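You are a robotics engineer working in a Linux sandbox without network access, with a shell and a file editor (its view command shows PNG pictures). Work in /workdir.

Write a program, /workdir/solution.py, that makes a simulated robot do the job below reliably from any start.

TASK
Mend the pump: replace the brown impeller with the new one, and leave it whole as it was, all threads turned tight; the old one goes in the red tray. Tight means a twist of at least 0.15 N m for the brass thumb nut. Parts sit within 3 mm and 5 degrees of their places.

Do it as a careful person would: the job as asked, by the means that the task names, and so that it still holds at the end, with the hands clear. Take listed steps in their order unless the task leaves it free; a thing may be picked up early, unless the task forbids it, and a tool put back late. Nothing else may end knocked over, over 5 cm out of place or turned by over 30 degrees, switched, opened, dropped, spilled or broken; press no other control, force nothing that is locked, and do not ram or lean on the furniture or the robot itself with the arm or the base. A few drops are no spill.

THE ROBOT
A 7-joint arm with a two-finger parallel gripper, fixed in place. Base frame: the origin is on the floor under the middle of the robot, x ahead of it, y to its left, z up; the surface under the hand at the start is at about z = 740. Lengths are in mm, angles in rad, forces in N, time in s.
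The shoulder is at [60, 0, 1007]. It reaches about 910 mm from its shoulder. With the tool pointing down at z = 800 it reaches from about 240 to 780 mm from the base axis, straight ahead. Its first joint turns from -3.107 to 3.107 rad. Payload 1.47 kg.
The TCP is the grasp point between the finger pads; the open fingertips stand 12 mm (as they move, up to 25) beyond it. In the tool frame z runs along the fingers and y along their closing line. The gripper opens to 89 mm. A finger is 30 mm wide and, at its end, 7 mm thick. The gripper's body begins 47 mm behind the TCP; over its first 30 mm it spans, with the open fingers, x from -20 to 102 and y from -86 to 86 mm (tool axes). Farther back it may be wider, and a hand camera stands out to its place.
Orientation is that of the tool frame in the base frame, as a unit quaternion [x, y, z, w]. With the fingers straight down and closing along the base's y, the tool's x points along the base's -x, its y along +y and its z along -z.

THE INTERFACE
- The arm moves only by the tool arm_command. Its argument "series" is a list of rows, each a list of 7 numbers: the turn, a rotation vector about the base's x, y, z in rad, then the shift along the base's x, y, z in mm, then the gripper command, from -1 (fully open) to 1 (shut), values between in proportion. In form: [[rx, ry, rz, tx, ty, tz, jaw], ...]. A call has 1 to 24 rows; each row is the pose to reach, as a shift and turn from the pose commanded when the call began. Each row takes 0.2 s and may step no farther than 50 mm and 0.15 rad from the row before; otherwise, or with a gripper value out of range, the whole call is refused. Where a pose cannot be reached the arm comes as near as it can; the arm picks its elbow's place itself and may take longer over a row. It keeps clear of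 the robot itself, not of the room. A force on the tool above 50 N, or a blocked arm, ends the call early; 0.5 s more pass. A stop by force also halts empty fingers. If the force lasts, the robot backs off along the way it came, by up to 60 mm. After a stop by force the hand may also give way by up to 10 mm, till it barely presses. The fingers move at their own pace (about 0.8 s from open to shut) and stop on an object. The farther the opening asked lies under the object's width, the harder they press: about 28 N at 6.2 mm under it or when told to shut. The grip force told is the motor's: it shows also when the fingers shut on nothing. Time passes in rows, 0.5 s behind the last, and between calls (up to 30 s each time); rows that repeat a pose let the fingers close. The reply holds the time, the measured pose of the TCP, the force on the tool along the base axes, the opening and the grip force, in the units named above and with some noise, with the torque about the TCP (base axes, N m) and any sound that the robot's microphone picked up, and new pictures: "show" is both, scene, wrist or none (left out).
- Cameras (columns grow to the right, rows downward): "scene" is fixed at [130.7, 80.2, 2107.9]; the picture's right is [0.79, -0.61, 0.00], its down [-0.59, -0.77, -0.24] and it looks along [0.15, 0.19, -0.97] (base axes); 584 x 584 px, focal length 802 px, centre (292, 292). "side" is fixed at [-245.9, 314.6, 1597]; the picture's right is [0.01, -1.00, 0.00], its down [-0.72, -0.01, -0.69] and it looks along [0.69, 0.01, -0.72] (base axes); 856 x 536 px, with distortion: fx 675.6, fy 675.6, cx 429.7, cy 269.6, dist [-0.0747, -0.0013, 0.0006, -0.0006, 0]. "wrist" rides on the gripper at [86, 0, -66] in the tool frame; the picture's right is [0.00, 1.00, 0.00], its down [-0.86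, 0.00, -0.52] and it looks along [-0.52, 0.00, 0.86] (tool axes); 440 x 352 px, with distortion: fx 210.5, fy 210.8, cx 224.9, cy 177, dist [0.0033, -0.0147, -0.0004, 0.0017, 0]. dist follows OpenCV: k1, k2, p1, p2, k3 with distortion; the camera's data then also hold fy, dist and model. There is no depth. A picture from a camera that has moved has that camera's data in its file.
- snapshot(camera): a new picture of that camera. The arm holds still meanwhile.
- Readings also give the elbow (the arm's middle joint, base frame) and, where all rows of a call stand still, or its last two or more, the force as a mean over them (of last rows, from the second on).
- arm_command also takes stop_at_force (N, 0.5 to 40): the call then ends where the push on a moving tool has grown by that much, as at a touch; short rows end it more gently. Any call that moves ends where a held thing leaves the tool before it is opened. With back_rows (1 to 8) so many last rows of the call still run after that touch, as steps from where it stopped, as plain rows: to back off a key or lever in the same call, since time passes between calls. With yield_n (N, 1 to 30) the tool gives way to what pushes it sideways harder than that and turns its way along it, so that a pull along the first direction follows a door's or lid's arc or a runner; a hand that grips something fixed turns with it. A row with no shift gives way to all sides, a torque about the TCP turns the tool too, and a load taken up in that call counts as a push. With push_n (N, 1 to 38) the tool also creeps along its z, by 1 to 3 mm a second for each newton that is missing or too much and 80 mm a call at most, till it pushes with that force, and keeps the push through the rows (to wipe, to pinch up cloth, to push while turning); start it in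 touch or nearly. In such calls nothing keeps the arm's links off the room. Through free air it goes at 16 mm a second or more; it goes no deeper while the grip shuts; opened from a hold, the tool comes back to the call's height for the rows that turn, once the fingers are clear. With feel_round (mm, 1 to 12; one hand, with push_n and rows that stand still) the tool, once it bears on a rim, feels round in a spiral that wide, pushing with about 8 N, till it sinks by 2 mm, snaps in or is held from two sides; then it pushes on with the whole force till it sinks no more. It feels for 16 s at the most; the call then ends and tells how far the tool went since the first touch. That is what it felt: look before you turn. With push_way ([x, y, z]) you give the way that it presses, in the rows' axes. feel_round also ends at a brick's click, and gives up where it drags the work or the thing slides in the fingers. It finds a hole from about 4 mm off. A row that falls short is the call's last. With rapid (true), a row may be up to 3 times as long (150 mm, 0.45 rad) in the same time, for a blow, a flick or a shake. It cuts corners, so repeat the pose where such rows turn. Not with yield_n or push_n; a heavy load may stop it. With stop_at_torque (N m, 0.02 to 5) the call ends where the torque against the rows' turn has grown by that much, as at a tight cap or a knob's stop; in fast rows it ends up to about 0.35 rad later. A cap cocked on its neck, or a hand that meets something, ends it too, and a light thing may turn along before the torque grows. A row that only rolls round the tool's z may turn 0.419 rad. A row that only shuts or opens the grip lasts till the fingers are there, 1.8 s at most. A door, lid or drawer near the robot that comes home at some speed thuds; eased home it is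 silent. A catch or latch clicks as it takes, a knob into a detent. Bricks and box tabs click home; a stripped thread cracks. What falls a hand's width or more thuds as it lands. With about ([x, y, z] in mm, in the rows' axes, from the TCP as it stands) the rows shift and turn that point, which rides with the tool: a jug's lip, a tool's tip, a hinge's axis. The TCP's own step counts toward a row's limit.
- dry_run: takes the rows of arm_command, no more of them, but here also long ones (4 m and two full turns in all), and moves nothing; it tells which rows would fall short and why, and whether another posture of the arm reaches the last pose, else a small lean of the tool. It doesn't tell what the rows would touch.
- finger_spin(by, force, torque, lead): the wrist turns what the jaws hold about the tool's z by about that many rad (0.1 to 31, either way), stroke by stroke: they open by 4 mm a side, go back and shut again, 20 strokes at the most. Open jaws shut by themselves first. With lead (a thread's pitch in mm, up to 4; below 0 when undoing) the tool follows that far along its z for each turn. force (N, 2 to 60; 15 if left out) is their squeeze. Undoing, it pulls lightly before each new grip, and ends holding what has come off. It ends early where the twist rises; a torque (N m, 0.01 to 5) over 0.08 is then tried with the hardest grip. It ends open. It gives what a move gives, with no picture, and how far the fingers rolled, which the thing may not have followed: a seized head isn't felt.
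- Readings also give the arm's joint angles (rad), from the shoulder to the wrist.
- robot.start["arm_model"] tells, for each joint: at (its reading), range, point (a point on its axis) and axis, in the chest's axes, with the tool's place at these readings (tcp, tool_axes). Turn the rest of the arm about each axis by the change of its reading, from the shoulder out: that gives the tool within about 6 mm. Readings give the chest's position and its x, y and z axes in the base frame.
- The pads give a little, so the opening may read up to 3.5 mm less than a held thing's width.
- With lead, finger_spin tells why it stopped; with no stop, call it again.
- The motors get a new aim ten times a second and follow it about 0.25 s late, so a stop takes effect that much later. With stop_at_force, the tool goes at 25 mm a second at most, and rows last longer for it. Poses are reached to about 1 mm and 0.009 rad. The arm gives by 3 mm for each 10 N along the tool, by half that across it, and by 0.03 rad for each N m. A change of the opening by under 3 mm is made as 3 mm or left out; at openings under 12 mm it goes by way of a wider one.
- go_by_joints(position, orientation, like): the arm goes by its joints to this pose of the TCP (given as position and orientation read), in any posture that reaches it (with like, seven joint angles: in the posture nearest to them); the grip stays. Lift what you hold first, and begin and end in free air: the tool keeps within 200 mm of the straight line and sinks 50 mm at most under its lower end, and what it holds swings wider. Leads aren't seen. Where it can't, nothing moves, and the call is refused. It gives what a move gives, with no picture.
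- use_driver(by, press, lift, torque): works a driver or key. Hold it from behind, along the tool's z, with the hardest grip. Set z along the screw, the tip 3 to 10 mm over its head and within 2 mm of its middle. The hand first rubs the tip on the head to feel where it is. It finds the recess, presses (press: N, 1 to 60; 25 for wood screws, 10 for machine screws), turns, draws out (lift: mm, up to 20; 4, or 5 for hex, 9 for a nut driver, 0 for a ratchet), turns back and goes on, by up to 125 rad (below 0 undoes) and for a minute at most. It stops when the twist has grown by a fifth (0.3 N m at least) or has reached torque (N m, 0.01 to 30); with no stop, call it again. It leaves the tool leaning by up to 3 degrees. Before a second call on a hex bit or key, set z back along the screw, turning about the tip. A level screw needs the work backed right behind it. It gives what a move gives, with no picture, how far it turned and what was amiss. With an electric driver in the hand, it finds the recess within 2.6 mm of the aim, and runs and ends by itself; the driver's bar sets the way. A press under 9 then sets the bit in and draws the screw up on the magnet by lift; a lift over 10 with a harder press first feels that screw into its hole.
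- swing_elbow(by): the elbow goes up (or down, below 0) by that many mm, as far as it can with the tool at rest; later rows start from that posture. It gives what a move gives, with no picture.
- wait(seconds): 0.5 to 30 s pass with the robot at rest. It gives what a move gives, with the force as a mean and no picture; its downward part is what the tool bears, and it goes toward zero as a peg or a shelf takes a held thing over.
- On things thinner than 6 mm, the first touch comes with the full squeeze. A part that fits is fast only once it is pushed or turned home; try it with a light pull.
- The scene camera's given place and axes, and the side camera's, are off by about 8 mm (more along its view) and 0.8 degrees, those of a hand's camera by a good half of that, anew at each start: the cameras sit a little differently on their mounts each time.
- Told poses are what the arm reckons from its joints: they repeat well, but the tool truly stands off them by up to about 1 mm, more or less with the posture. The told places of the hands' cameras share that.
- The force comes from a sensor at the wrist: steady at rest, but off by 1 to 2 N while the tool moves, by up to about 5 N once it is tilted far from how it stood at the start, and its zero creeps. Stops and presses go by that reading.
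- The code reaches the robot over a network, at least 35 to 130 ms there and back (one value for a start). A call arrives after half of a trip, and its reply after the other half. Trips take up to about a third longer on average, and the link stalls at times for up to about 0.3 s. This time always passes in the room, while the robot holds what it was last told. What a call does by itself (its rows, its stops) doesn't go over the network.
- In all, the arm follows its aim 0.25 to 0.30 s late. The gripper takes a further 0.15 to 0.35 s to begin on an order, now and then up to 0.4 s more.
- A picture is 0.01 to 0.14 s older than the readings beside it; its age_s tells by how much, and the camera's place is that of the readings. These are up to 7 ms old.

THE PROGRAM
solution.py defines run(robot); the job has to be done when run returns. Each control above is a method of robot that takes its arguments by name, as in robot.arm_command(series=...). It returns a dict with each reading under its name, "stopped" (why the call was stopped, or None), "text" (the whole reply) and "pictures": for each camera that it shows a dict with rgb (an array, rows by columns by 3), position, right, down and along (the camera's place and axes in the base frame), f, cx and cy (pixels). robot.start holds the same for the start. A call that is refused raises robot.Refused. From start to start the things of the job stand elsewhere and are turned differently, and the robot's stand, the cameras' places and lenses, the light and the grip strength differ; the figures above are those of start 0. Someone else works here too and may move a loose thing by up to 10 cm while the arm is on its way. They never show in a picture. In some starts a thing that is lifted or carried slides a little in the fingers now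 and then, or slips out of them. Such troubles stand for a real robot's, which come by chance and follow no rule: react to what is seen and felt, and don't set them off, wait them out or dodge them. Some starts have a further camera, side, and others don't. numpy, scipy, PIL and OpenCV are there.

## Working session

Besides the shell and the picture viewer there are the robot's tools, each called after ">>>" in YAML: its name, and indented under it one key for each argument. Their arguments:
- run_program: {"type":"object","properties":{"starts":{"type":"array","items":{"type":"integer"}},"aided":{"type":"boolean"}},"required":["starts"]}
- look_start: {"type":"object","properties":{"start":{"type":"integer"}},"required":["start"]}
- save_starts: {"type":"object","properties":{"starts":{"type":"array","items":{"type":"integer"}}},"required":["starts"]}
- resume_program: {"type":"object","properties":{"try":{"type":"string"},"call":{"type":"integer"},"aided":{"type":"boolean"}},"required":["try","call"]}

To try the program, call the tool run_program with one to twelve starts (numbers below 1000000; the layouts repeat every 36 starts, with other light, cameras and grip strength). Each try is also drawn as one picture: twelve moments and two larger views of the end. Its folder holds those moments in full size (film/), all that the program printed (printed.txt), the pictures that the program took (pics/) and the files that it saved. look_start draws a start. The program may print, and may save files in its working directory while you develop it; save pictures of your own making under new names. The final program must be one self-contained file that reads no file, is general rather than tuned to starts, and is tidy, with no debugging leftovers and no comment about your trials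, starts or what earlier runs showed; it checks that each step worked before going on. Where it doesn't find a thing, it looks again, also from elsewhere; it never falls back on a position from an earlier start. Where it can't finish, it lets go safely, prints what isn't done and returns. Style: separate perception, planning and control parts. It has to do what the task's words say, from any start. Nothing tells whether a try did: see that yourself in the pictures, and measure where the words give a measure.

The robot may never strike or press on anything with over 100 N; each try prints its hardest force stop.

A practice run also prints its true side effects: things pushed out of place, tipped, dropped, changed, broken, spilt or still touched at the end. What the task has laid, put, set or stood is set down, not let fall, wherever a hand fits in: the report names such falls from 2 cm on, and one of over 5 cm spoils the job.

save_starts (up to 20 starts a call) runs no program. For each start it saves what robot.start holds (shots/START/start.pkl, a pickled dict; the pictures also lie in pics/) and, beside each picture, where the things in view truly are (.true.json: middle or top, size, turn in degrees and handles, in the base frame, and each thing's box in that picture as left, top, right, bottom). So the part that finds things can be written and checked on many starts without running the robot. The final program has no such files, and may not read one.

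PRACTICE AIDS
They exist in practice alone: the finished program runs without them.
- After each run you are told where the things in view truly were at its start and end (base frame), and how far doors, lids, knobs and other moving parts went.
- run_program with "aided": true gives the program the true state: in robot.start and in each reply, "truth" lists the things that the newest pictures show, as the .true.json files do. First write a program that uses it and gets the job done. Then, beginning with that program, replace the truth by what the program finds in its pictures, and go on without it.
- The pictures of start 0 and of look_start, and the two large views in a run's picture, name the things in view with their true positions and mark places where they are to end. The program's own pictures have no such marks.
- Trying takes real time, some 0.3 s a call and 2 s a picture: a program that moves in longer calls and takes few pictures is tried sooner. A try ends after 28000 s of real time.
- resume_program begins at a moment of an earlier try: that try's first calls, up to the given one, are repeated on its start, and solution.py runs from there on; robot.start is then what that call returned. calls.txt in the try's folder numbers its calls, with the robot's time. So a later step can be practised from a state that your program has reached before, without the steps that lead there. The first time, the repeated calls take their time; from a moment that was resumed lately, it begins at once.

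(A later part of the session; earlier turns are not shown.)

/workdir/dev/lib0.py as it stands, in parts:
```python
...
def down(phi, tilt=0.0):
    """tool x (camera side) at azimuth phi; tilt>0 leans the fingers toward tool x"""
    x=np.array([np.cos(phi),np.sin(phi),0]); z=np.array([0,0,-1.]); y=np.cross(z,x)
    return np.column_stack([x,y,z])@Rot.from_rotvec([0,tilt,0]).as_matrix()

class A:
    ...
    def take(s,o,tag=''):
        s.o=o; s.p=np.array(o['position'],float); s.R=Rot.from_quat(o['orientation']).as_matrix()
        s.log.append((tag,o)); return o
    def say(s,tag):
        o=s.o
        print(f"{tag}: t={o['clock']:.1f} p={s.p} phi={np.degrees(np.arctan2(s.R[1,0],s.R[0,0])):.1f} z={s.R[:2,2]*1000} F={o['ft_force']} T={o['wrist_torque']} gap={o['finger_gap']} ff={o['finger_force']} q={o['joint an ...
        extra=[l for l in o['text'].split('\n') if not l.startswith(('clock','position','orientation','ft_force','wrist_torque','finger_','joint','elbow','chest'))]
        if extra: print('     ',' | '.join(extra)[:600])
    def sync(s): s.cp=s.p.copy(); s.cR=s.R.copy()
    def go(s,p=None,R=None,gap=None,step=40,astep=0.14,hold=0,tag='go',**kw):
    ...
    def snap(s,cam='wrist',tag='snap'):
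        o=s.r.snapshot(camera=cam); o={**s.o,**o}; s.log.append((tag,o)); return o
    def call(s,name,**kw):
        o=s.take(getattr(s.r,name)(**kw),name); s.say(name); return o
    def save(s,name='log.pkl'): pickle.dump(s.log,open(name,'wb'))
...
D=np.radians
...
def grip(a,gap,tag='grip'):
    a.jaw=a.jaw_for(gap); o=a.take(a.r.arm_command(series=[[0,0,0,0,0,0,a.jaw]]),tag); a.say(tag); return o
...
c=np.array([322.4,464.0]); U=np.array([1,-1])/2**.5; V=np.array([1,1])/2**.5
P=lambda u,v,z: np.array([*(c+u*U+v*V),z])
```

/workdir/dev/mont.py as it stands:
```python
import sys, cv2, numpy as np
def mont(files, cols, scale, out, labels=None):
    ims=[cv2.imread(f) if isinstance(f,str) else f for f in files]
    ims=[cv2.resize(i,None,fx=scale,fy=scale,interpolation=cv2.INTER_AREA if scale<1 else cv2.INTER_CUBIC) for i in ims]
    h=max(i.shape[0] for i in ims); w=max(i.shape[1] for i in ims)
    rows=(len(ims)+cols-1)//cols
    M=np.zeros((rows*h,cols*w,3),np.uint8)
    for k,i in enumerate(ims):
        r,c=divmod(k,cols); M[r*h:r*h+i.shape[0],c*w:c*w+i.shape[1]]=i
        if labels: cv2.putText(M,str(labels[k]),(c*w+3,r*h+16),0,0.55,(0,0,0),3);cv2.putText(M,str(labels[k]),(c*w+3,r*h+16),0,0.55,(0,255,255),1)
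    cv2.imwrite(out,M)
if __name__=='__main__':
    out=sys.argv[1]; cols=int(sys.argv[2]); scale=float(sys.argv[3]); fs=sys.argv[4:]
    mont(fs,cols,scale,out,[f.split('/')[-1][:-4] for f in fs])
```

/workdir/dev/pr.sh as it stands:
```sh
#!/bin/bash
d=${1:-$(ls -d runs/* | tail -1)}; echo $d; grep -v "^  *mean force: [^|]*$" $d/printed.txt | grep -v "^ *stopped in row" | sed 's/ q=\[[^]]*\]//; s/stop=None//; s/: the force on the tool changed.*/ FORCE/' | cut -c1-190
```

```bash
cd /workdir; dev/pr.sh | grep -v '^go:'; d=$(ls -d runs/* | tail -1); ls $d/pics/*wrist.png | tail -19 | tr '\n' ' ';  python3 dev/mont.py dev/v/a.png 3 1.4 $(ls $d/pics/*wrist.png | tail -19 | sed -n '1,2p;4p;7,8p;12p;15,16p;18p')
```

```text
runs/011_start5
set: t=385.7 p=[491.5 378.6 791. ] phi=45.3 z=[-2.92 -3.39] F=[-0.2, -0.2, 0.2] T=[0.01, 0.0, 0.0] gap=15.7 ff=17.8 stop=stopped in row 7 FORCE
grip: t=387.1 p=[491.5 378.6 791. ] phi=45.3 z=[-2.92 -3.39] F=[-0.1, 0.0, 0.0] T=[-0.02, -0.01, 0.0] gap=40.0 ff=0.1 
runs/011_start5/pics/182_wrist.png runs/011_start5/pics/186_wrist.png runs/011_start5/pics/189_wrist.png runs/011_start5/pics/191_wrist.png runs/011_start5/pics/194_wrist.png runs/011_start5/pics/197_wrist.png runs/011_start5/pics/200_wrist.png runs/011_start5/pics/202_wrist.png runs/011_start5/pics/205_wrist.png runs/011_start5/pics/207_wrist.png runs/011_start5/pics/210_wrist.png runs/011_start5/pics/212_wrist.png runs/011_start5/pics/215_wrist.png runs/011_start5/pics/217_wrist.png runs/011_start5/pics/222_wrist.png runs/011_start5/pics/226_wrist.png runs/011_start5/pics/228_wrist.png runs/011_start5/pics/230_wrist.png runs/011_start5/pics/232_wrist.png 
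```

View /workdir/dev/v/a.png

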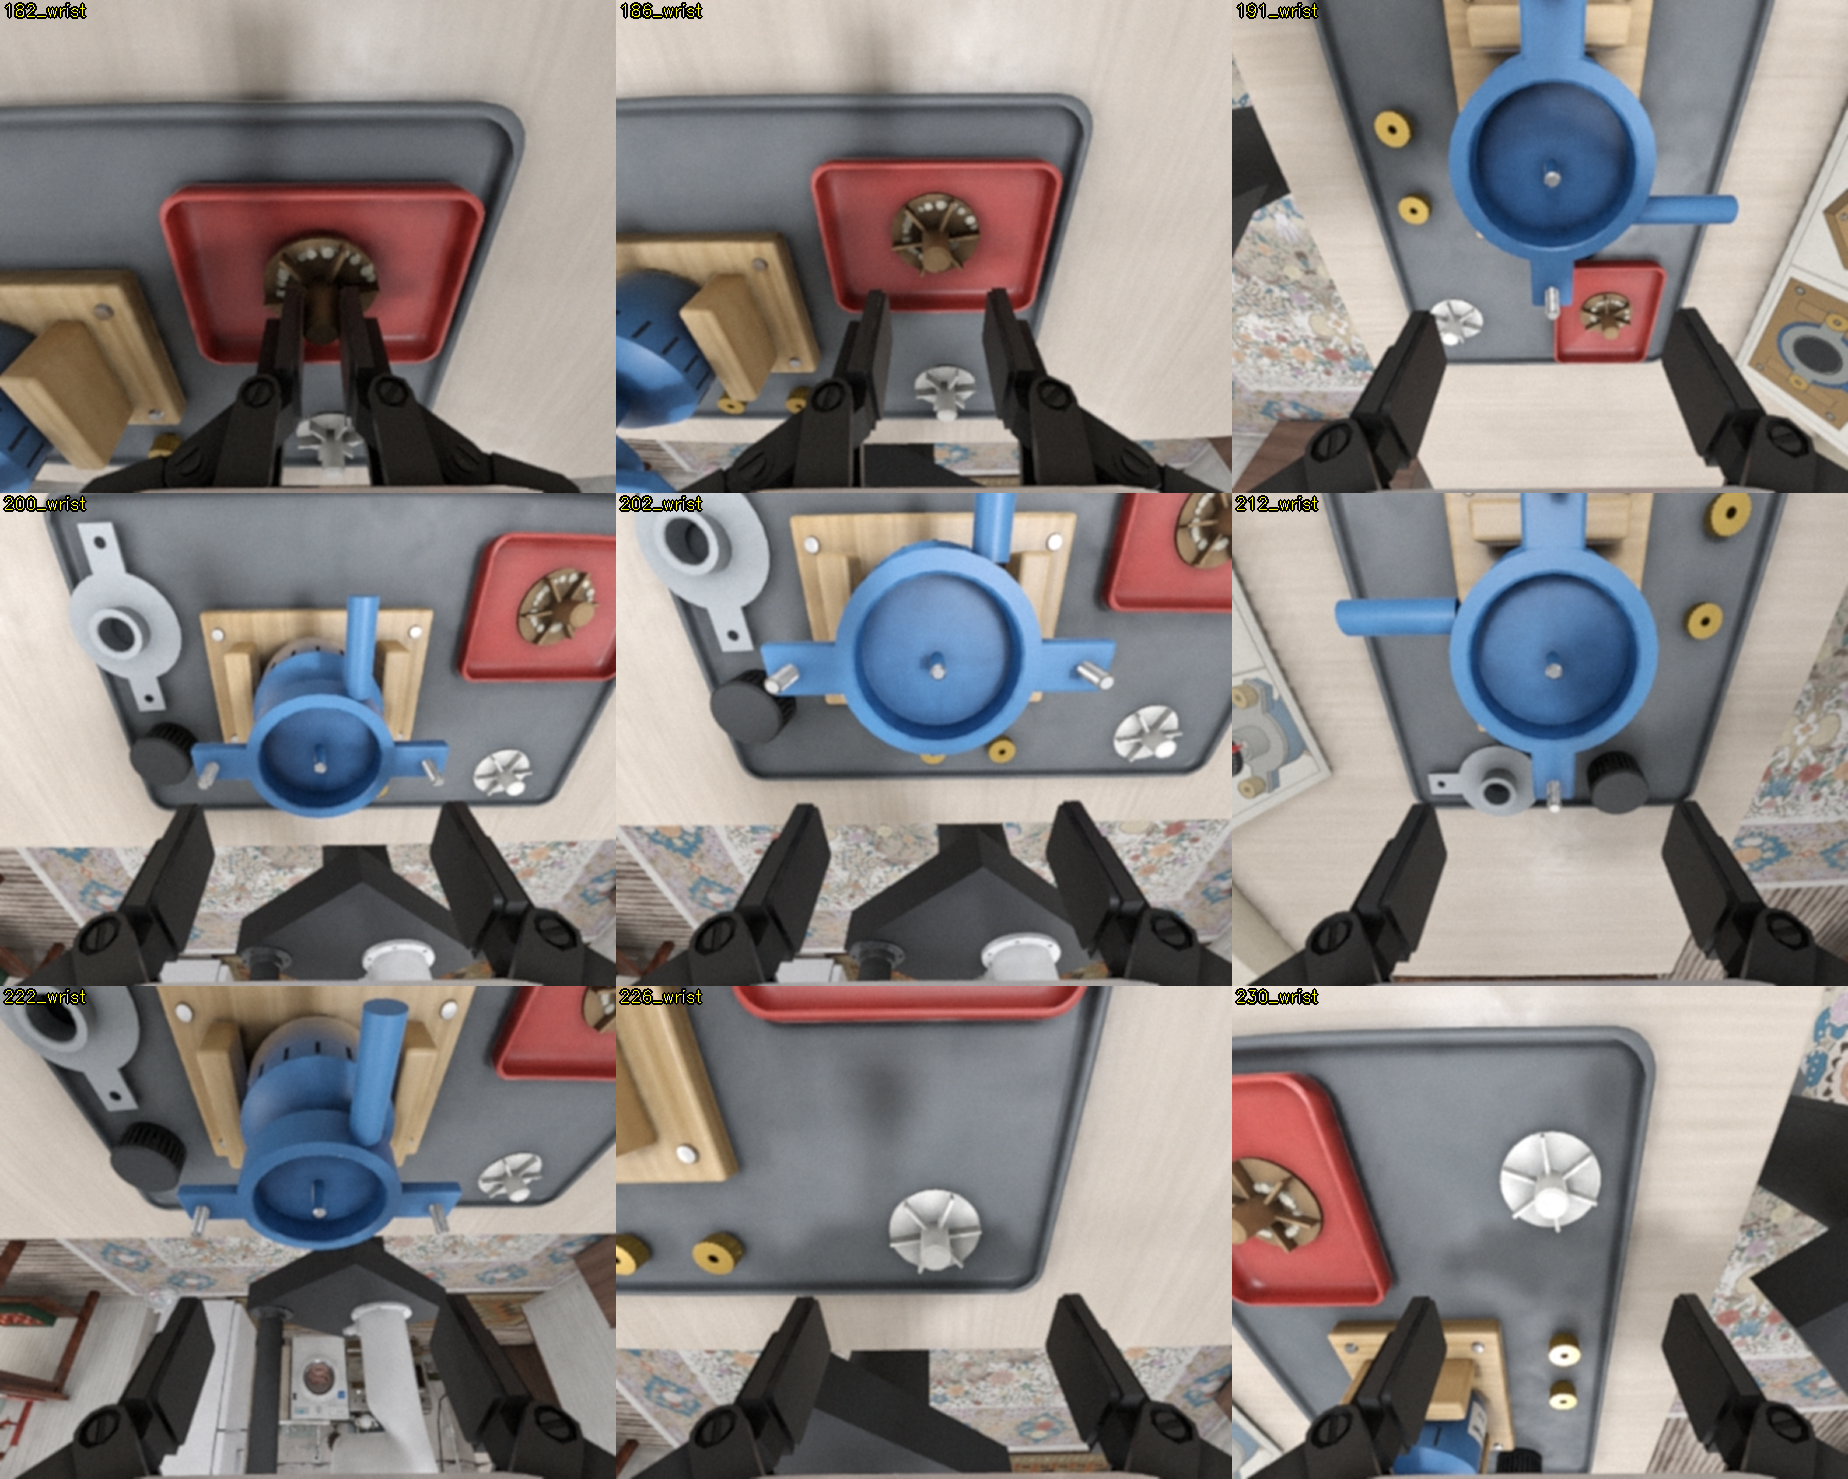

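```bash
cd /workdir; cat > dev/vis0.py <<'E'
import numpy as np, cv2, pickle, sys
from scipy.spatial.transform import Rotation as Rot
from scipy.optimize import least_squares
from scipy.ndimage import map_coordinates
np.set_printoptions(precision=2, suppress=True, linewidth=200)
class View:
    def __init__(s,o,cam='wrist'):
        p=o['pictures'][cam]; s.rgb=p['rgb']; s.im=cv2.GaussianBlur(p['rgb'].astype(np.float32),(0,0),0.6)
        s.pos=np.array(p['position'],float); M=np.column_stack([p['right'],p['down'],p['along']]); u,_,vt=np.linalg.svd(M); s.R=u@vt
        s.f=np.array([p['f'],p.get('fy',p['f'])]); s.c=np.array([p['cx'],p['cy']]); s.d=np.array(p.get('dist',[0]*5),float)
        s.tcp=np.array(o['position'],float); s.Rt=Rot.from_quat(o['orientation']).as_matrix(); s.gap=o['finger_gap']
    def proj(s,X,cal):
        R=s.R@Rot.from_rotvec(cal[3:6]).as_matrix(); pos=s.pos+s.R@cal[:3]
        Y=(X-pos)@R; x=Y[:,:2]/Y[:,2:]; r2=(x**2).sum(1,keepdims=True); k1,k2,p1,p2,k3=s.d
        xd=x*(1+k1*r2+k2*r2**2+k3*r2**3)
        xd=xd+np.column_stack([2*p1*x[:,0]*x[:,1]+p2*(r2[:,0]+2*x[:,0]**2),p1*(r2[:,0]+2*x[:,1]**2)+2*p2*x[:,0]*x[:,1]])
        f=s.f*(1+cal[6]) if len(cal)>6 else s.f
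        return xd*f+s.c
def circ(x,y,z,r,n=48,a0=0,a1=2*np.pi):
    a=a0+(a1-a0)*(np.arange(n)+.5)/n
    return np.column_stack([x+r*np.cos(a),y+r*np.sin(a),z+0*a,-np.sin(a),np.cos(a),0*a])
def seg(p,q,n=12):
    p=np.array(p,float);q=np.array(q,float);t=(np.arange(n)[:,None]+.5)/n; d=(q-p)/np.linalg.norm(q-p)
    return np.hstack([p+t*(q-p),np.tile(d,(n,1))])
def place(M,x,y,yaw,z=0):
    R=Rot.from_rotvec([0,0,yaw]).as_matrix(); return np.hstack([M[:,:3]@R.T+[x,y,z],M[:,3:]@R.T])
def measure(v,M,cal,rng):
    p=v.proj(M[:,:3],cal); t=v.proj(M[:,:3]+M[:,3:]*.5,cal)-p; t/=np.linalg.norm(t,axis=1,keepdims=True); n=np.column_stack([-t[:,1],t[:,0]])
    s=np.arange(-rng-.5,rng+.51,.25); q=p[:,None]+s[None,:,None]*n[:,None]
    prof=np.stack([map_coordinates(v.im[...,c],[q[...,1],q[...,0]],order=3,mode='nearest') for c in range(3)],-1)
    g=np.linalg.norm(prof[:,4:]-prof[:,:-4],axis=2); ss=s[2:-2]
    pk=(g[:,1:-1]>=g[:,:-2])&(g[:,1:-1]>=g[:,2:]); sc=g[:,1:-1]*pk*np.exp(-.5*(ss[1:-1]/rng)**2)
    k=sc.argmax(1)+1; i=np.arange(len(k)); a,b,c=g[i,k-1],g[i,k],g[i,k+1]
    off=ss[k]+.25*.5*(a-c)/np.minimum(a-2*b+c,-1e-6)
    h,w=v.im.shape[:2]; ok=(sc.max(1)>5)&(p[:,0]>3)&(p[:,0]<w-4)&(p[:,1]>3)&(p[:,1]<h-4)
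    return p+off[:,None]*n,n,ok
def fit(views,model,x0,rngs=(8,5,3,2,1.5,1.5),prior=None):
    """model(x,i)->(M,cal)"""
    x=np.array(x0,float)
    for r in rngs:
        ms=[measure(v,*model(x,i),r) for i,v in enumerate(views)]
        def res(x):
            out=[]
            for i,(v,(q,n,ok)) in enumerate(zip(views,ms)):
                M,cal=model(x,i); out.append((((v.proj(M[:,:3],cal)-q)*n).sum(1))[ok])
            if prior: out.append(prior(x))
            return np.concatenate(out)
        s=least_squares(res,x,loss='cauchy',f_scale=r/5,x_scale='jac',max_nfev=15); x=s.x
    return x,np.median(np.abs(s.fun))
def draw(v,M,cal,sc=3,box=None):
    im=cv2.resize(v.rgb[...,::-1],None,fx=sc,fy=sc,interpolation=cv2.INTER_CUBIC)
    for p in v.proj(M[:,:3],cal): 
        if np.abs(p).max()<5000: cv2.circle(im,(int((p[0]+.5)*sc*16-8),int((p[1]+.5)*sc*16-8)),16,(0,0,255),-1,cv2.LINE_AA,4)
    return im if box is None else im[box[1]*sc:box[3]*sc,box[0]*sc:box[2]*sc]
def load(run,cam='wrist'):
    return [View(o,cam) for t,o in pickle.load(open(f'runs/{run}/log.pkl','rb')) if t=='snap' and cam in o['pictures']]
E
cat > dev/g1.py <<'E'
from vis0 import *; from mont import mont
vs=load('011_start5')[2:15]
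G=dict(ro=39,ri=31,ez=-2,eu=67,ev=11,su=56,sz=16,sr=2.7,hz=2,hr=2.5,bu=84,bv=59,bz=-106,cu=73,cv=48,cz=-104,cr=4)
K=list(G)
def pump(g):
    L=[circ(0,0,0,g['ro'],60),circ(0,0,0,g['ri'],60),circ(0,0,g['hz'],g['hr'],10)]
    for s in(-1,1):
        L+=[circ(s*g['su'],0,g['sz'],g['sr'],10),seg([s*g['eu'],-8,g['ez']],[s*g['eu'],8,g['ez']],6)]
        for t in(-1,1):
            L+=[seg([s*43,t*g['ev'],g['ez']],[s*64,t*g['ev'],g['ez']],6),circ(s*g['cu'],t*g['cv'],g['cz'],g['cr'],10)]
        L+=[seg([s*g['bu'],-55,g['bz']],[s*g['bu'],55,g['bz']],20),seg([-80,s*g['bv'],g['bz']],[80,s*g['bv'],g['bz']],26)]
    return np.vstack(L)
if __name__=='__main__':
    m0=lambda x,i:(place(pump(G)[:120],x[6],x[7],x[8],866),x[:6])
    x,e=fit(vs,m0,[0]*6+[324.6,465.6,-np.pi/4],rngs=(12,8,5,3,2),prior=lambda x:np.r_[x[:3]/5,x[3:6]/.01,(x[8]+np.pi/4)*100]); print(x,e)
    m=lambda x,i:(place(pump(dict(zip(K,x[9:]))),x[6],x[7],x[8],866),x[:6])
    x,e=fit(vs,m,np.r_[x,list(G.values())],rngs=(5,4,3,2,2,1.5,1.5)); print(x[:3],np.degrees(x[3:6]),x[6:8],np.degrees(x[8]),e); print(dict(zip(K,x[9:].round(2).tolist())))
    np.save('dev/x5.npy',x)
    mont([draw(vs[i],*m(x,i),3,(70,0,390,280)) for i in (1,4,5,12)],2,1,'dev/v/a.png')
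E
time python3 dev/g1.py
```

```text
[ -2.95  -1.37  -3.69  -0.     0.01   0.01 324.36 465.88  -0.79] 0.45195964596821125
[-2.73 -0.32 -5.6 ] [0.09 0.21 0.47] [324.32 465.9 ] -44.76141339581076 0.3118668521261304
{'ro': 39.12, 'ri': 31.74, 'ez': -0.32, 'eu': 65.84, 'ev': 9.84, 'su': 56.02, 'sz': 16.64, 'sr': 2.02, 'hz': 3.29, 'hr': 2.85, 'bu': 85.45, 'bv': 60.2, 'bz': -106.77, 'cu': 73.33, 'cv': 45.08, 'cz': -101.79, 'cr': 3.78}
real	0m11.281s
user	0m17.379s
sys	0m0.213s
```

View /workdir/dev/v/a.png

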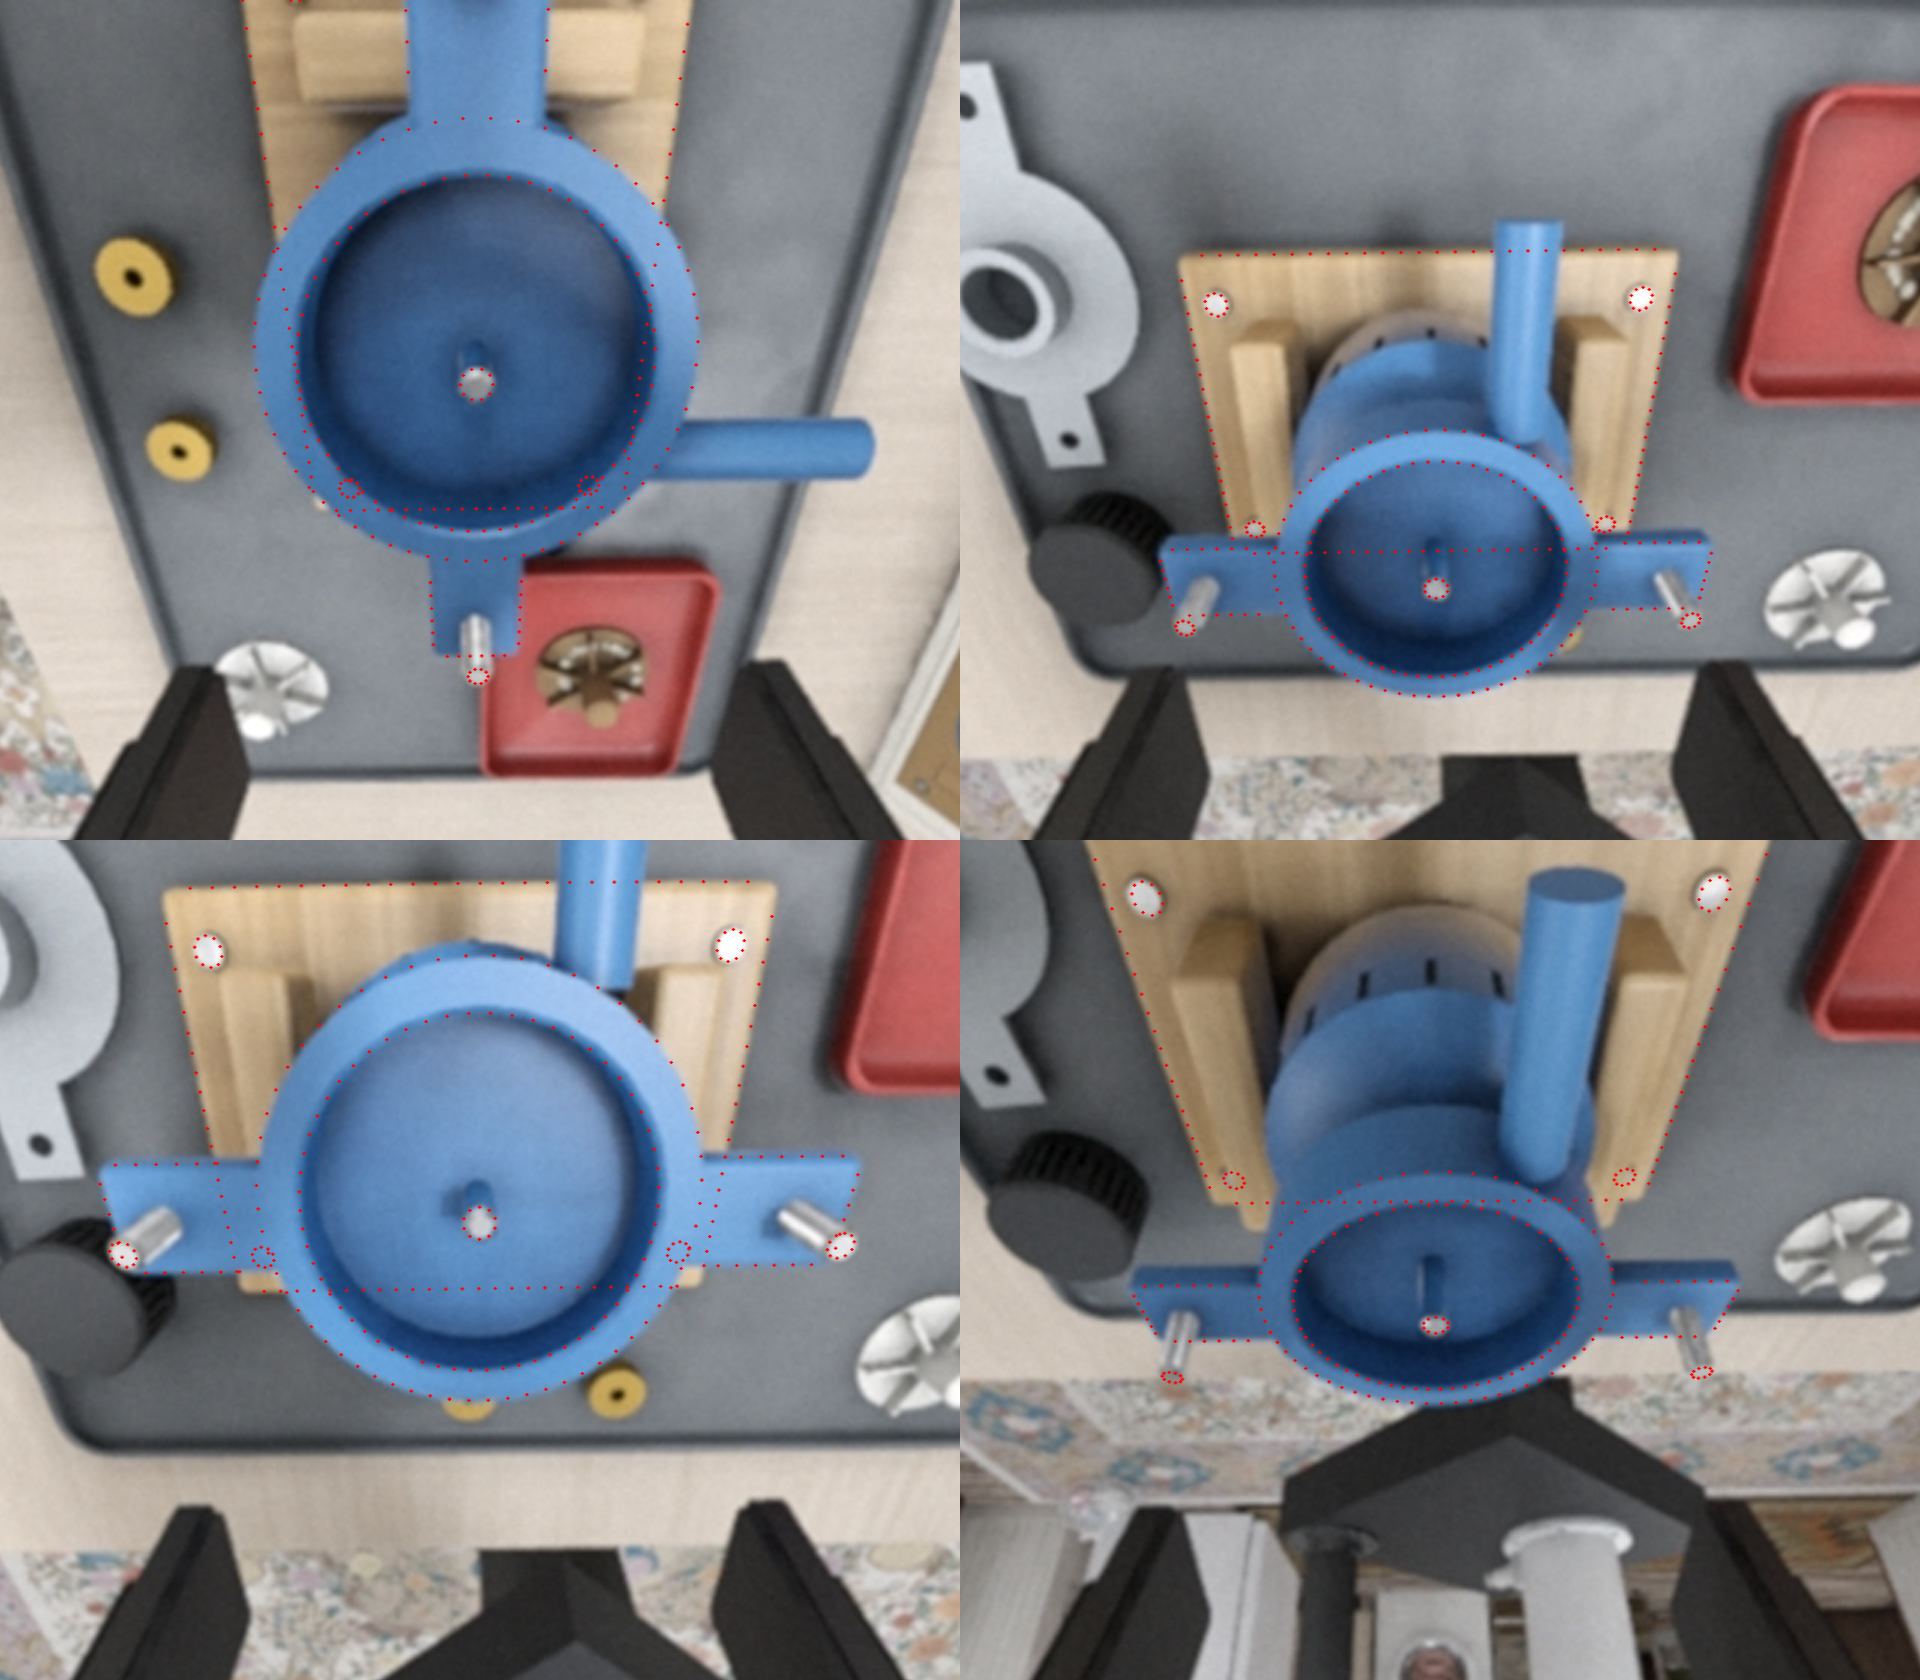

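```bash
cd /workdir; cat > dev/g2.py <<'E'
from vis0 import *; from mont import mont
x5=np.load('dev/x5.npy'); cal=x5[:6]
vs=load('011_start5')[15:]
m=lambda x,i:(np.vstack([circ(x[0],x[1],x[2],x[3],48),circ(x[0],x[1],x[4],x[5],20)]),cal)
x,e=fit(vs,m,[390,263,749,27,777,6.5],rngs=(3,2,2,1.5)); print('imp',x,e)
ims=[draw(v,*m(x,0),4,(int(p[0])-50,int(p[1])-50,int(p[0])+50,int(p[1])+50)) for v in vs for p in v.proj(np.array([[390,263,760]]),cal)]
vs=load('005_start5')[:7]
def m(x,i):
    L=[circ(0,0,x[3],x[4],48),circ(0,0,x[5],x[6],48)]
    for s in(-1,1): L+=[circ(s*x[7],0,x[8],x[9],24),circ(s*x[7],0,x[8],x[10],10)]
    return place(np.vstack(L),*x[:3]),cal
x,e=fit(vs,m,[322,463,-np.pi/4,903,25,871,39,56,886,11.3,3],rngs=(3,2,2,1.5)); print('whole',x,e)
ims+=[draw(v,*m(x,0),2,(125,70,325,270)) for v in vs[1:5]]
vs=load('010_start5')[:3]
def m(x,i):
    L=[circ(0,0,x[3],x[4],48),circ(0,0,x[3],x[5],48),circ(0,0,x[6],x[7],48)]
    for s in(-1,1):
        L+=[seg([s*x[8],-8,x[6]],[s*x[8],8,x[6]],6)]+[seg([s*43,t*x[9],x[6]],[s*64,t*x[9],x[6]],6) for t in (-1,1)]
    return place(np.vstack(L),*x[:3]),cal
x,e=fit(vs,m,[323,464,-np.pi/4,890,16,12,871,39,67,11],rngs=(3,2,2,1.5)); print('cover',x,e)
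ims+=[draw(v,*m(x,0),2,(125,70,325,270)) for v in vs]
vs=load('010_start5')[3:6]
for v in vs:
    def m(x,i):
        L=[circ(0,0,19,16.3,48),circ(0,0,19,12,48),circ(0,0,0,39,48)]
        for s in(-1,1):
            L+=[circ(s*56,0,0,x[4],12),seg([s*67,-8,0],[s*67,8,0],6)]+[seg([s*43,t*11,0],[s*64,t*11,0],6) for t in (-1,1)]
        M=place(np.vstack(L),x[0],x[1],x[2]+np.arctan2(v.Rt[1,0],v.Rt[0,0]),x[3]); M[:,:3]+=v.tcp
        return M,cal
    x,e=fit([v],m,[1,1,-np.pi/2,-28.5,3.5],rngs=(4,3,2,2,1.5)); print('held',x,e)
ims+=[draw(v,*m(x,0),2,(125,120,325,320))]
mont(ims,4,1,'dev/v/a.png')
E
time python3 dev/g2.py
```

```text
imp [389.82 263.29 749.46  27.2  775.48   7.94] 0.11203747313238448
whole [321.42 463.22  -0.78 901.61  25.84 871.28  39.04  55.98 886.41  11.26   2.75] 0.24519919763311998
cover [324.97 466.05  -0.78 889.64  17.36  11.71 871.14  38.99  67.1   11.02] 0.18769046098978254
held [  2.74   2.88  -1.57 -27.79   3.55] 0.31640246841734065
held [  2.98   2.99  -1.57 -27.79   3.68] 0.3246806070767253
held [ -2.13   2.72  -1.57 -28.42   3.57] 0.2761604883964591
real	0m2.131s
user	0m2.799s
sys	0m0.121s
```

View /workdir/dev/v/a.png

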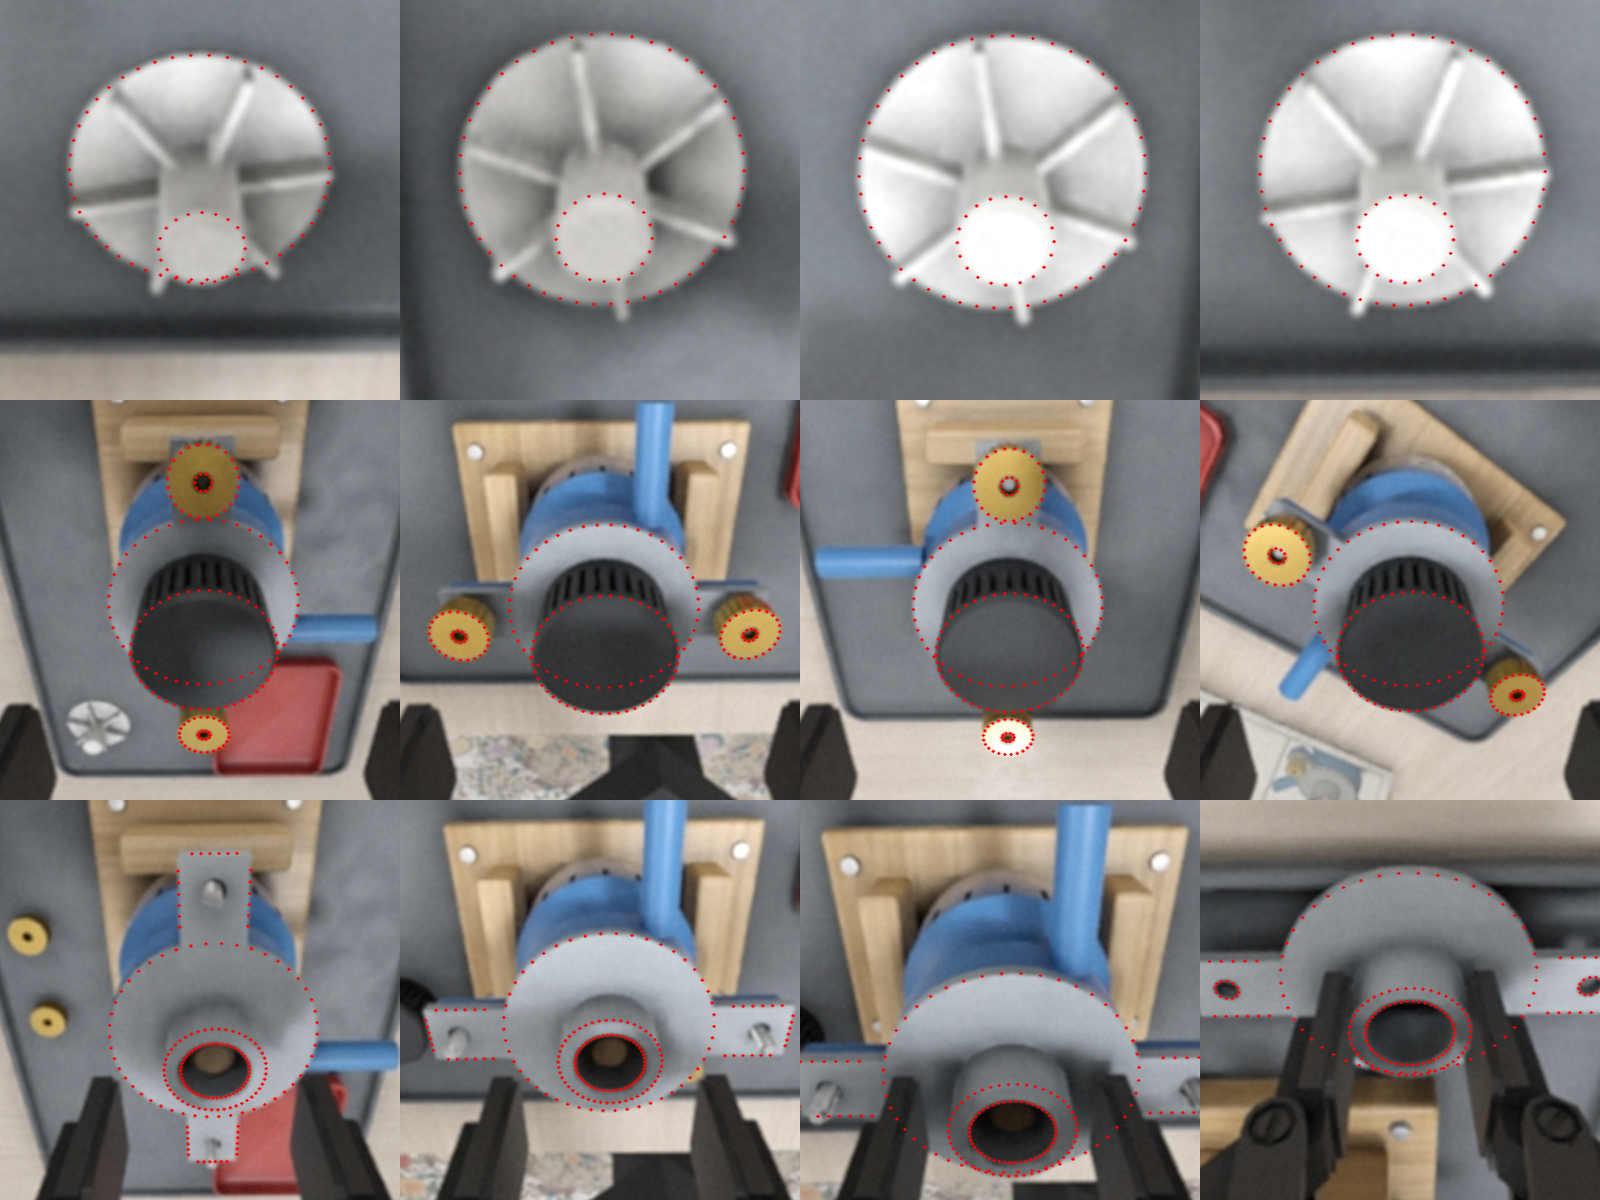

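```bash
cd /workdir; tail -2 runs/011_start5/calls.txt; cat >> dev/lib0.py <<'E'
def fine(a,p,R=None,tol=0.25):
    """reach p by correcting the command until the reading agrees"""
    p=np.array(p,float); a.go(p,R,step=25,tag='go')
    for k in range(3):
        e=p-a.p
        if np.abs(e[:2]).max()<tol: break
        a.go(a.cp+e,tag='fine')
E
cat > dev/e8.py <<'E'
def run(robot):
    a=A(robot)
    fine(a,[389.8,263.3,787.6],down(D(45))); grip(a,6); a.snap()
    a.go([389.8,263.3,940]); c[:]=[324.32,465.9]
    a.go(P(0,0,940)); a.snap()
    for off in ((0,0),(0,1.0),(0,2),(1.5,0),(3,0),(0,0)):
        print('OFF',off)
        fine(a,P(*off,916))
        a.go(a.cp-[0,0,27],step=1.5,stop_at_force=3,tag='down'); a.call('wait',seconds=0.5)
        z=a.p[2]
        a.go(a.cp+[0,0,916-z],step=5,tag='up')
    a.go(a.cp-[0,0,27],step=1.5,stop_at_force=3,tag='down'); a.snap()
    for k in range(10):
        a.go(a.cp-[0,0,1.5],hold=1,tag='push')
        if a.o['ft_force'][2]>32: break
    a.snap()
    a.save()
E
cat dev/lib0.py dev/e8.py > solution.py
```

```text
201 435.0 s snapshot
202 436.3 s arm_command
```

>>> resume_program:
  try: "011_start5"
  call: 202
  aided: true

```text
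start 5: the program ran to its end; ended at 498 s after 56 calls; force stops 0; side effects: pump new is still touched; picture: runs/012_start5/film.png
truly, at the start (base frame, mm): grey pump cover middle [322.0, 463.0, 878.0], turned -45.0 degrees; new impeller middle [390.0, 263.0, 761.0], turned 144.0 degrees; brass thumb nut middle [282.0, 503.0, 878.0], turned -45.0 degrees; brass thumb nut middle [361.0, 424.0, 878.0], turned -45.0 degrees; black strainer middle [322.0, 463.0, 887.0], turned -45.0 degrees; pump scrap top [491.0, 378.0, 750.0], turned -45.0 degrees; blue cooler pump middle [328.0, 470.0, 814.0], turned -45.0 degrees; grey tray middle [350.0, 435.0, 747.0], turned -45.0 degrees; red tray middle [491.0, 378.0, 755.0], turned -45.0 degrees; pump leaflet middle [596.0, 641.0, 873.0], turned -43.0 degrees
truly, at the end (base frame, mm): grey pump cover middle [257.0, 601.0, 762.0], turned 45.0 degrees; new impeller middle [325.0, 467.0, 867.0], turned 146.0 degrees; brass thumb nut middle [249.0, 391.0, 753.0], turned -110.0 degrees; brass thumb nut middle [292.0, 348.0, 753.0], turned -138.0 degrees; black strainer middle [182.0, 522.0, 762.0], turned -45.0 degrees; brown impeller middle [494.0, 381.0, 765.0], turned -43.0 degrees; pump scrap top [492.0, 379.0, 750.0], turned -45.0 degrees; blue cooler pump middle [331.0, 473.0, 814.0], turned -45.0 degrees; grey tray middle [350.0, 435.0, 747.0], turned -45.0 degrees; red tray middle [492.0, 379.0, 755.0], turned -45.0 degrees; pump leaflet middle [596.0, 641.0, 873.0], turned -43.0 degrees
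orce: [-0.12, -0.02, 0.33]
up: t=484.6 p=[323.8 465.9 916.3] phi=45.0 z=[5.54 2.3 ] F=[-0.3, -0.1, -0.4] T=[0.01, -0.03, -0.01] gap=15.7 ff=27.1 q=[0.916, 0.264, 0.154, 1.862, -0.051, 1.014, 0.305] stop=None
down: t=488.6 p=[324.2 465.7 892.9] phi=44.9 z=[3.7  1.53] F=[0.1, 0.1, 0.3] T=[-0.03, 0.03, 0.0] gap=15.7 ff=27.8 q=[0.916, 0.291, 0.154, 1.895, -0.058, 0.956, 0.309] stop=stopped in row 17: the force on the tool changed by as much as was asked; the commanded pose now lies on the row's line, as far along as the tool got
      stopped in row 17: the force on the tool changed by as much as was asked; the commanded pose now lies on the row's line, as far along as the tool got
push: t=489.6 p=[324.2 465.9 892.9] phi=44.9 z=[5.55 2.29] F=[0.1, 0.2, 2.2] T=[-0.05, 0.03, 0.0] gap=15.7 ff=27.1 q=[0.916, 0.291, 0.154, 1.894, -0.058, 0.956, 0.309] stop=None
push: t=490.6 p=[324.4 466.2 892.8] phi=44.9 z=[5.55 2.29] F=[-0.4, -0.7, 5.3] T=[-0.08, 0.05, 0.0] gap=15.7 ff=28.1 q=[0.916, 0.293, 0.154, 1.894, -0.058, 0.955, 0.311] stop=None
push: t=491.6 p=[324.2 466.3 892.9] phi=44.9 z=[5.55 2.29] F=[-1.1, -2.0, 7.2] T=[-0.12, 0.07, -0.01] gap=15.7 ff=27.7 q=[0.916, 0.295, 0.154, 1.892, -0.058, 0.956, 0.311] stop=None
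push: t=492.6 p=[324.3 466.4 892.8] phi=44.9 z=[5.55 2.29] F=[-2.1, -3.7, 10.4] T=[-0.17, 0.08, 0.0] gap=15.7 ff=27.0 q=[0.916, 0.295, 0.154, 1.892, -0.059, 0.956, 0.311] stop=None
push: t=493.5 p=[324.4 466.3 892.8] phi=45.0 z=[5.54 2.3 ] F=[-1.9, -2.5, 11.4] T=[-0.15, 0.09, -0.01] gap=15.7 ff=27.4 q=[0.915, 0.293, 0.154, 1.894, -0.058, 0.951, 0.309] stop=None
push: t=494.5 p=[324.4 466.3 892.8] phi=45.0 z=[8.47 5.68] F=[-1.4, -3.3, 14.3] T=[-0.19, 0.09, 0.0] gap=15.7 ff=28.2 q=[0.916, 0.291, 0.154, 1.897, -0.059, 0.948, 0.311] stop=None
push: t=495.5 p=[324.5 466.4 892.7] phi=45.0 z=[8.47 5.68] F=[-1.9, -4.2, 15.9] T=[-0.18, 0.09, 0.0] gap=15.7 ff=27.6 q=[0.916, 0.291, 0.154, 1.897, -0.059, 0.948, 0.311] stop=None
push: t=496.4 p=[324.5 466.5 892.7] phi=45.0 z=[9.55 8.29] F=[-2.8, -5.9, 19.2] T=[-0.19, 0.1, 0.0] gap=15.7 ff=27.9 q=[0.916, 0.291, 0.154, 1.897, -0.059, 0.946, 0.311] stop=None
push: t=497.4 p=[324.6 466.6 892.6] phi=45.0 z=[9.55 8.29] F=[-3.2, -6.7, 20.8] T=[-0.2, 0.09, -0.01] gap=15.7 ff=27.6 q=[0.916, 0.291, 0.154, 1.899, -0.061, 0.944, 0.312] stop=None
push: t=498.4 p=[324.8 466.7 891.7] phi=45.0 z=[11.4   9.05] F=[-3.6, -7.4, 21.9] T=[-0.19, 0.09, -0.02] gap=15.7 ff=27.8 q=[0.916, 0.293, 0.154, 1.899, -0.061, 0.941, 0.312] stop=None
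```

```bash
cd /workdir; dev/pr.sh | grep -v '^go:' | sed 's/phi=.* F=/F=/'
```

```text
runs/012_start5
grip: t=438.4 p=[389.7 263.2 787.1] F=[-0.2, -0.2, 0.1] T=[0.01, -0.01, -0.01] gap=15.7 ff=27.3 
OFF (0, 0)
fine: t=444.7 p=[324.9 465.6 915.5] F=[-0.1, -0.1, -0.2] T=[0.01, 0.0, -0.01] gap=15.7 ff=27.7 
fine: t=445.5 p=[323.7 465.6 917.1] F=[-0.1, -0.1, 0.0] T=[0.01, 0.0, -0.01] gap=15.7 ff=28.1 
fine: t=446.3 p=[324.9 466.6 915.8] F=[0.0, -0.1, -0.2] T=[0.0, 0.0, -0.01] gap=15.7 ff=27.5 
down: t=448.1 p=[324.8 466.7 909.4] F=[-0.2, -0.3, -0.1] T=[-0.06, 0.01, -0.01] gap=15.7 ff=27.9 stop=stopped in row 7 FORCE
wait: t=449.2 p=[324.9 466.8 909.7] F=[0.1, 0.1, -0.2] T=[-0.03, 0.02, -0.01] gap=15.7 ff=27.4 
up: t=450.1 p=[324.9 466.  915.8] F=[-0.3, -0.2, -0.3] T=[0.02, -0.04, -0.01] gap=15.7 ff=27.5 
OFF (0, 1.0)
fine: t=451.8 p=[325.  467.2 915.5] F=[-0.1, 0.0, 0.0] T=[-0.01, -0.01, -0.02] gap=15.7 ff=27.2 
fine: t=452.6 p=[325.2 466.1 915.9] F=[0.0, 0.0, -0.1] T=[0.0, 0.01, -0.02] gap=15.7 ff=27.4 
fine: t=453.5 p=[324.9 467.  915.9] F=[-0.4, -0.1, -0.2] T=[0.01, -0.05, -0.01] gap=15.7 ff=27.4 
down: t=455.5 p=[325.  467.  909.7] F=[-0.3, -0.4, 0.2] T=[-0.01, -0.01, -0.01] gap=15.7 ff=27.2 stop=stopped in row 7 FORCE
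wait: t=456.5 p=[325.1 467.2 909.9] F=[-0.3, -0.2, 0.0] T=[0.02, -0.03, -0.01] gap=15.7 ff=27.9 
up: t=457.5 p=[324.9 467.  915.6] F=[-0.2, -0.2, -0.1] T=[0.01, -0.02, -0.01] gap=15.7 ff=27.2 
OFF (0, 2)
fine: t=459.0 p=[326.  467.  916.5] F=[-0.2, -0.1, -0.1] T=[0.01, -0.02, -0.01] gap=15.7 ff=27.1 
fine: t=459.8 p=[326.1 468.2 916.2] F=[-0.1, -0.2, 0.0] T=[0.01, -0.01, -0.01] gap=15.7 ff=27.3 
fine: t=460.6 p=[325.9 466.9 916.3] F=[-0.3, -0.1, -0.2] T=[0.01, -0.03, -0.01] gap=15.7 ff=27.5 
down: t=462.4 p=[325.6 466.8 909.8] F=[-0.4, -0.3, 0.5] T=[0.01, -0.02, -0.01] gap=15.7 ff=27.4 stop=stopped in row 6 FORCE
wait: t=463.4 p=[325.7 466.8 909.9] F=[-0.3, -0.4, 0.1] T=[0.03, -0.02, -0.01] gap=15.7 ff=27.9 
up: t=464.4 p=[325.4 467.  916.3] F=[-0.2, -0.1, -0.2] T=[0.01, -0.02, -0.01] gap=15.7 ff=27.5 
OFF (1.5, 0)
fine: t=466.0 p=[325.6 464.9 915.8] F=[-0.1, -0.1, -0.1] T=[0.01, -0.01, -0.01] gap=15.7 ff=27.5 
down: t=468.1 p=[324.4 465.1 908.4] F=[-0.5, 0.2, -0.3] T=[0.03, -0.01, -0.01] gap=15.7 ff=27.4 stop=stopped in row 8 FORCE
wait: t=469.1 p=[324.5 464.8 909. ] F=[-0.5, 1.2, 0.7] T=[0.07, 0.01, -0.01] gap=15.7 ff=27.9 
up: t=470.1 p=[325.  465.2 916.9] F=[-0.1, -0.1, 0.2] T=[0.02, -0.01, -0.01] gap=15.7 ff=27.8 
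OFF (3, 0)
fine: t=471.6 p=[327.  464.1 916.3] F=[-0.2, -0.1, 0.0] T=[0.0, -0.02, -0.01] gap=15.7 ff=27.5 
fine: t=472.4 p=[325.7 464.2 916.3] F=[0.0, -0.2, -0.2] T=[0.02, 0.01, -0.01] gap=15.7 ff=27.8 
fine: t=473.2 p=[327.  464.2 915.2] F=[0.0, -0.3, -0.1] T=[0.03, 0.01, -0.01] gap=15.7 ff=27.8 
down: t=475.0 p=[326.8 463.8 910.9] F=[0.0, -0.1, 0.5] T=[-0.02, 0.03, -0.01] gap=15.7 ff=27.6 stop=stopped in row 6 FORCE
wait: t=476.0 p=[326.7 463.8 910.9] F=[0.0, -0.1, 0.1] T=[0.01, 0.02, -0.01] gap=15.7 ff=28.2 
up: t=477.0 p=[326.6 463.8 916. ] F=[-0.1, -0.1, -0.2] T=[0.0, -0.01, -0.01] gap=15.7 ff=27.3 
OFF (0, 0)
down: t=482.0 p=[324.2 465.9 892.9] F=[0.0, 0.0, 0.6] T=[-0.02, 0.0, -0.01] gap=15.7 ff=28.1 stop=stopped in row 18 FORCE
wait: t=483.0 p=[324.2 466.  892.9] F=[-0.2, 0.0, 0.3] T=[-0.02, -0.01, -0.01] gap=15.7 ff=27.7 
up: t=484.6 p=[323.8 465.9 916.3] F=[-0.3, -0.1, -0.4] T=[0.01, -0.03, -0.01] gap=15.7 ff=27.1 
down: t=488.6 p=[324.2 465.7 892.9] F=[0.1, 0.1, 0.3] T=[-0.03, 0.03, 0.0] gap=15.7 ff=27.8 stop=stopped in row 17 FORCE
push: t=489.6 p=[324.2 465.9 892.9] F=[0.1, 0.2, 2.2] T=[-0.05, 0.03, 0.0] gap=15.7 ff=27.1 
push: t=490.6 p=[324.4 466.2 892.8] F=[-0.4, -0.7, 5.3] T=[-0.08, 0.05, 0.0] gap=15.7 ff=28.1 
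push: t=491.6 p=[324.2 466.3 892.9] F=[-1.1, -2.0, 7.2] T=[-0.12, 0.07, -0.01] gap=15.7 ff=27.7 
push: t=492.6 p=[324.3 466.4 892.8] F=[-2.1, -3.7, 10.4] T=[-0.17, 0.08, 0.0] gap=15.7 ff=27.0 
push: t=493.5 p=[324.4 466.3 892.8] F=[-1.9, -2.5, 11.4] T=[-0.15, 0.09, -0.01] gap=15.7 ff=27.4 
push: t=494.5 p=[324.4 466.3 892.8] F=[-1.4, -3.3, 14.3] T=[-0.19, 0.09, 0.0] gap=15.7 ff=28.2 
push: t=495.5 p=[324.5 466.4 892.7] F=[-1.9, -4.2, 15.9] T=[-0.18, 0.09, 0.0] gap=15.7 ff=27.6 
push: t=496.4 p=[324.5 466.5 892.7] F=[-2.8, -5.9, 19.2] T=[-0.19, 0.1, 0.0] gap=15.7 ff=27.9 
push: t=497.4 p=[324.6 466.6 892.6] F=[-3.2, -6.7, 20.8] T=[-0.2, 0.09, -0.01] gap=15.7 ff=27.6 
push: t=498.4 p=[324.8 466.7 891.7] F=[-3.6, -7.4, 21.9] T=[-0.19, 0.09, -0.02] gap=15.7 ff=27.8 
```

```bash
cd /workdir; tail -16 runs/012_start5/calls.txt | tr '\n' ';'; cat >> dev/lib0.py <<'E'
def still(a,n,tag='still',**kw):
    o=a.take(a.r.arm_command(series=[[0,0,0,0,0,0,a.jaw]]*n,**kw),tag); a.sync(); a.say(tag); return o
E
cat > dev/e9.py <<'E'
def run(robot):
    a=A(robot); a.jaw=1
    still(a,5,'grip')
    for f in (10,15,20,25,30,38):
        still(a,15,f'push{f}',push_n=f,yield_n=2)
    still(a,15,f'push1',push_n=1)
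    a.go(a.cp+[0,0,1],hold=2,tag='pull')
    a.go(a.cp+[0,0,1],hold=2,tag='pull')
    a.go(a.cp+[0,0,1],hold=2,tag='pull')
    a.snap()
    a.save()
E
cat dev/lib0.py dev/e9.py > solution.py
```

```text
243 482.0 s arm_command;244 483.0 s wait;245 484.6 s arm_command;246 488.6 s arm_command;247 488.7 s snapshot;248 489.6 s arm_command;249 490.6 s arm_command;250 491.6 s arm_command;251 492.6 s arm_command;252 493.5 s arm_command;253 494.5 s arm_command;254 495.5 s arm_command;255 496.4 s arm_command;256 497.4 s arm_command;257 498.4 s arm_command;258 498.4 s snapshot;
```

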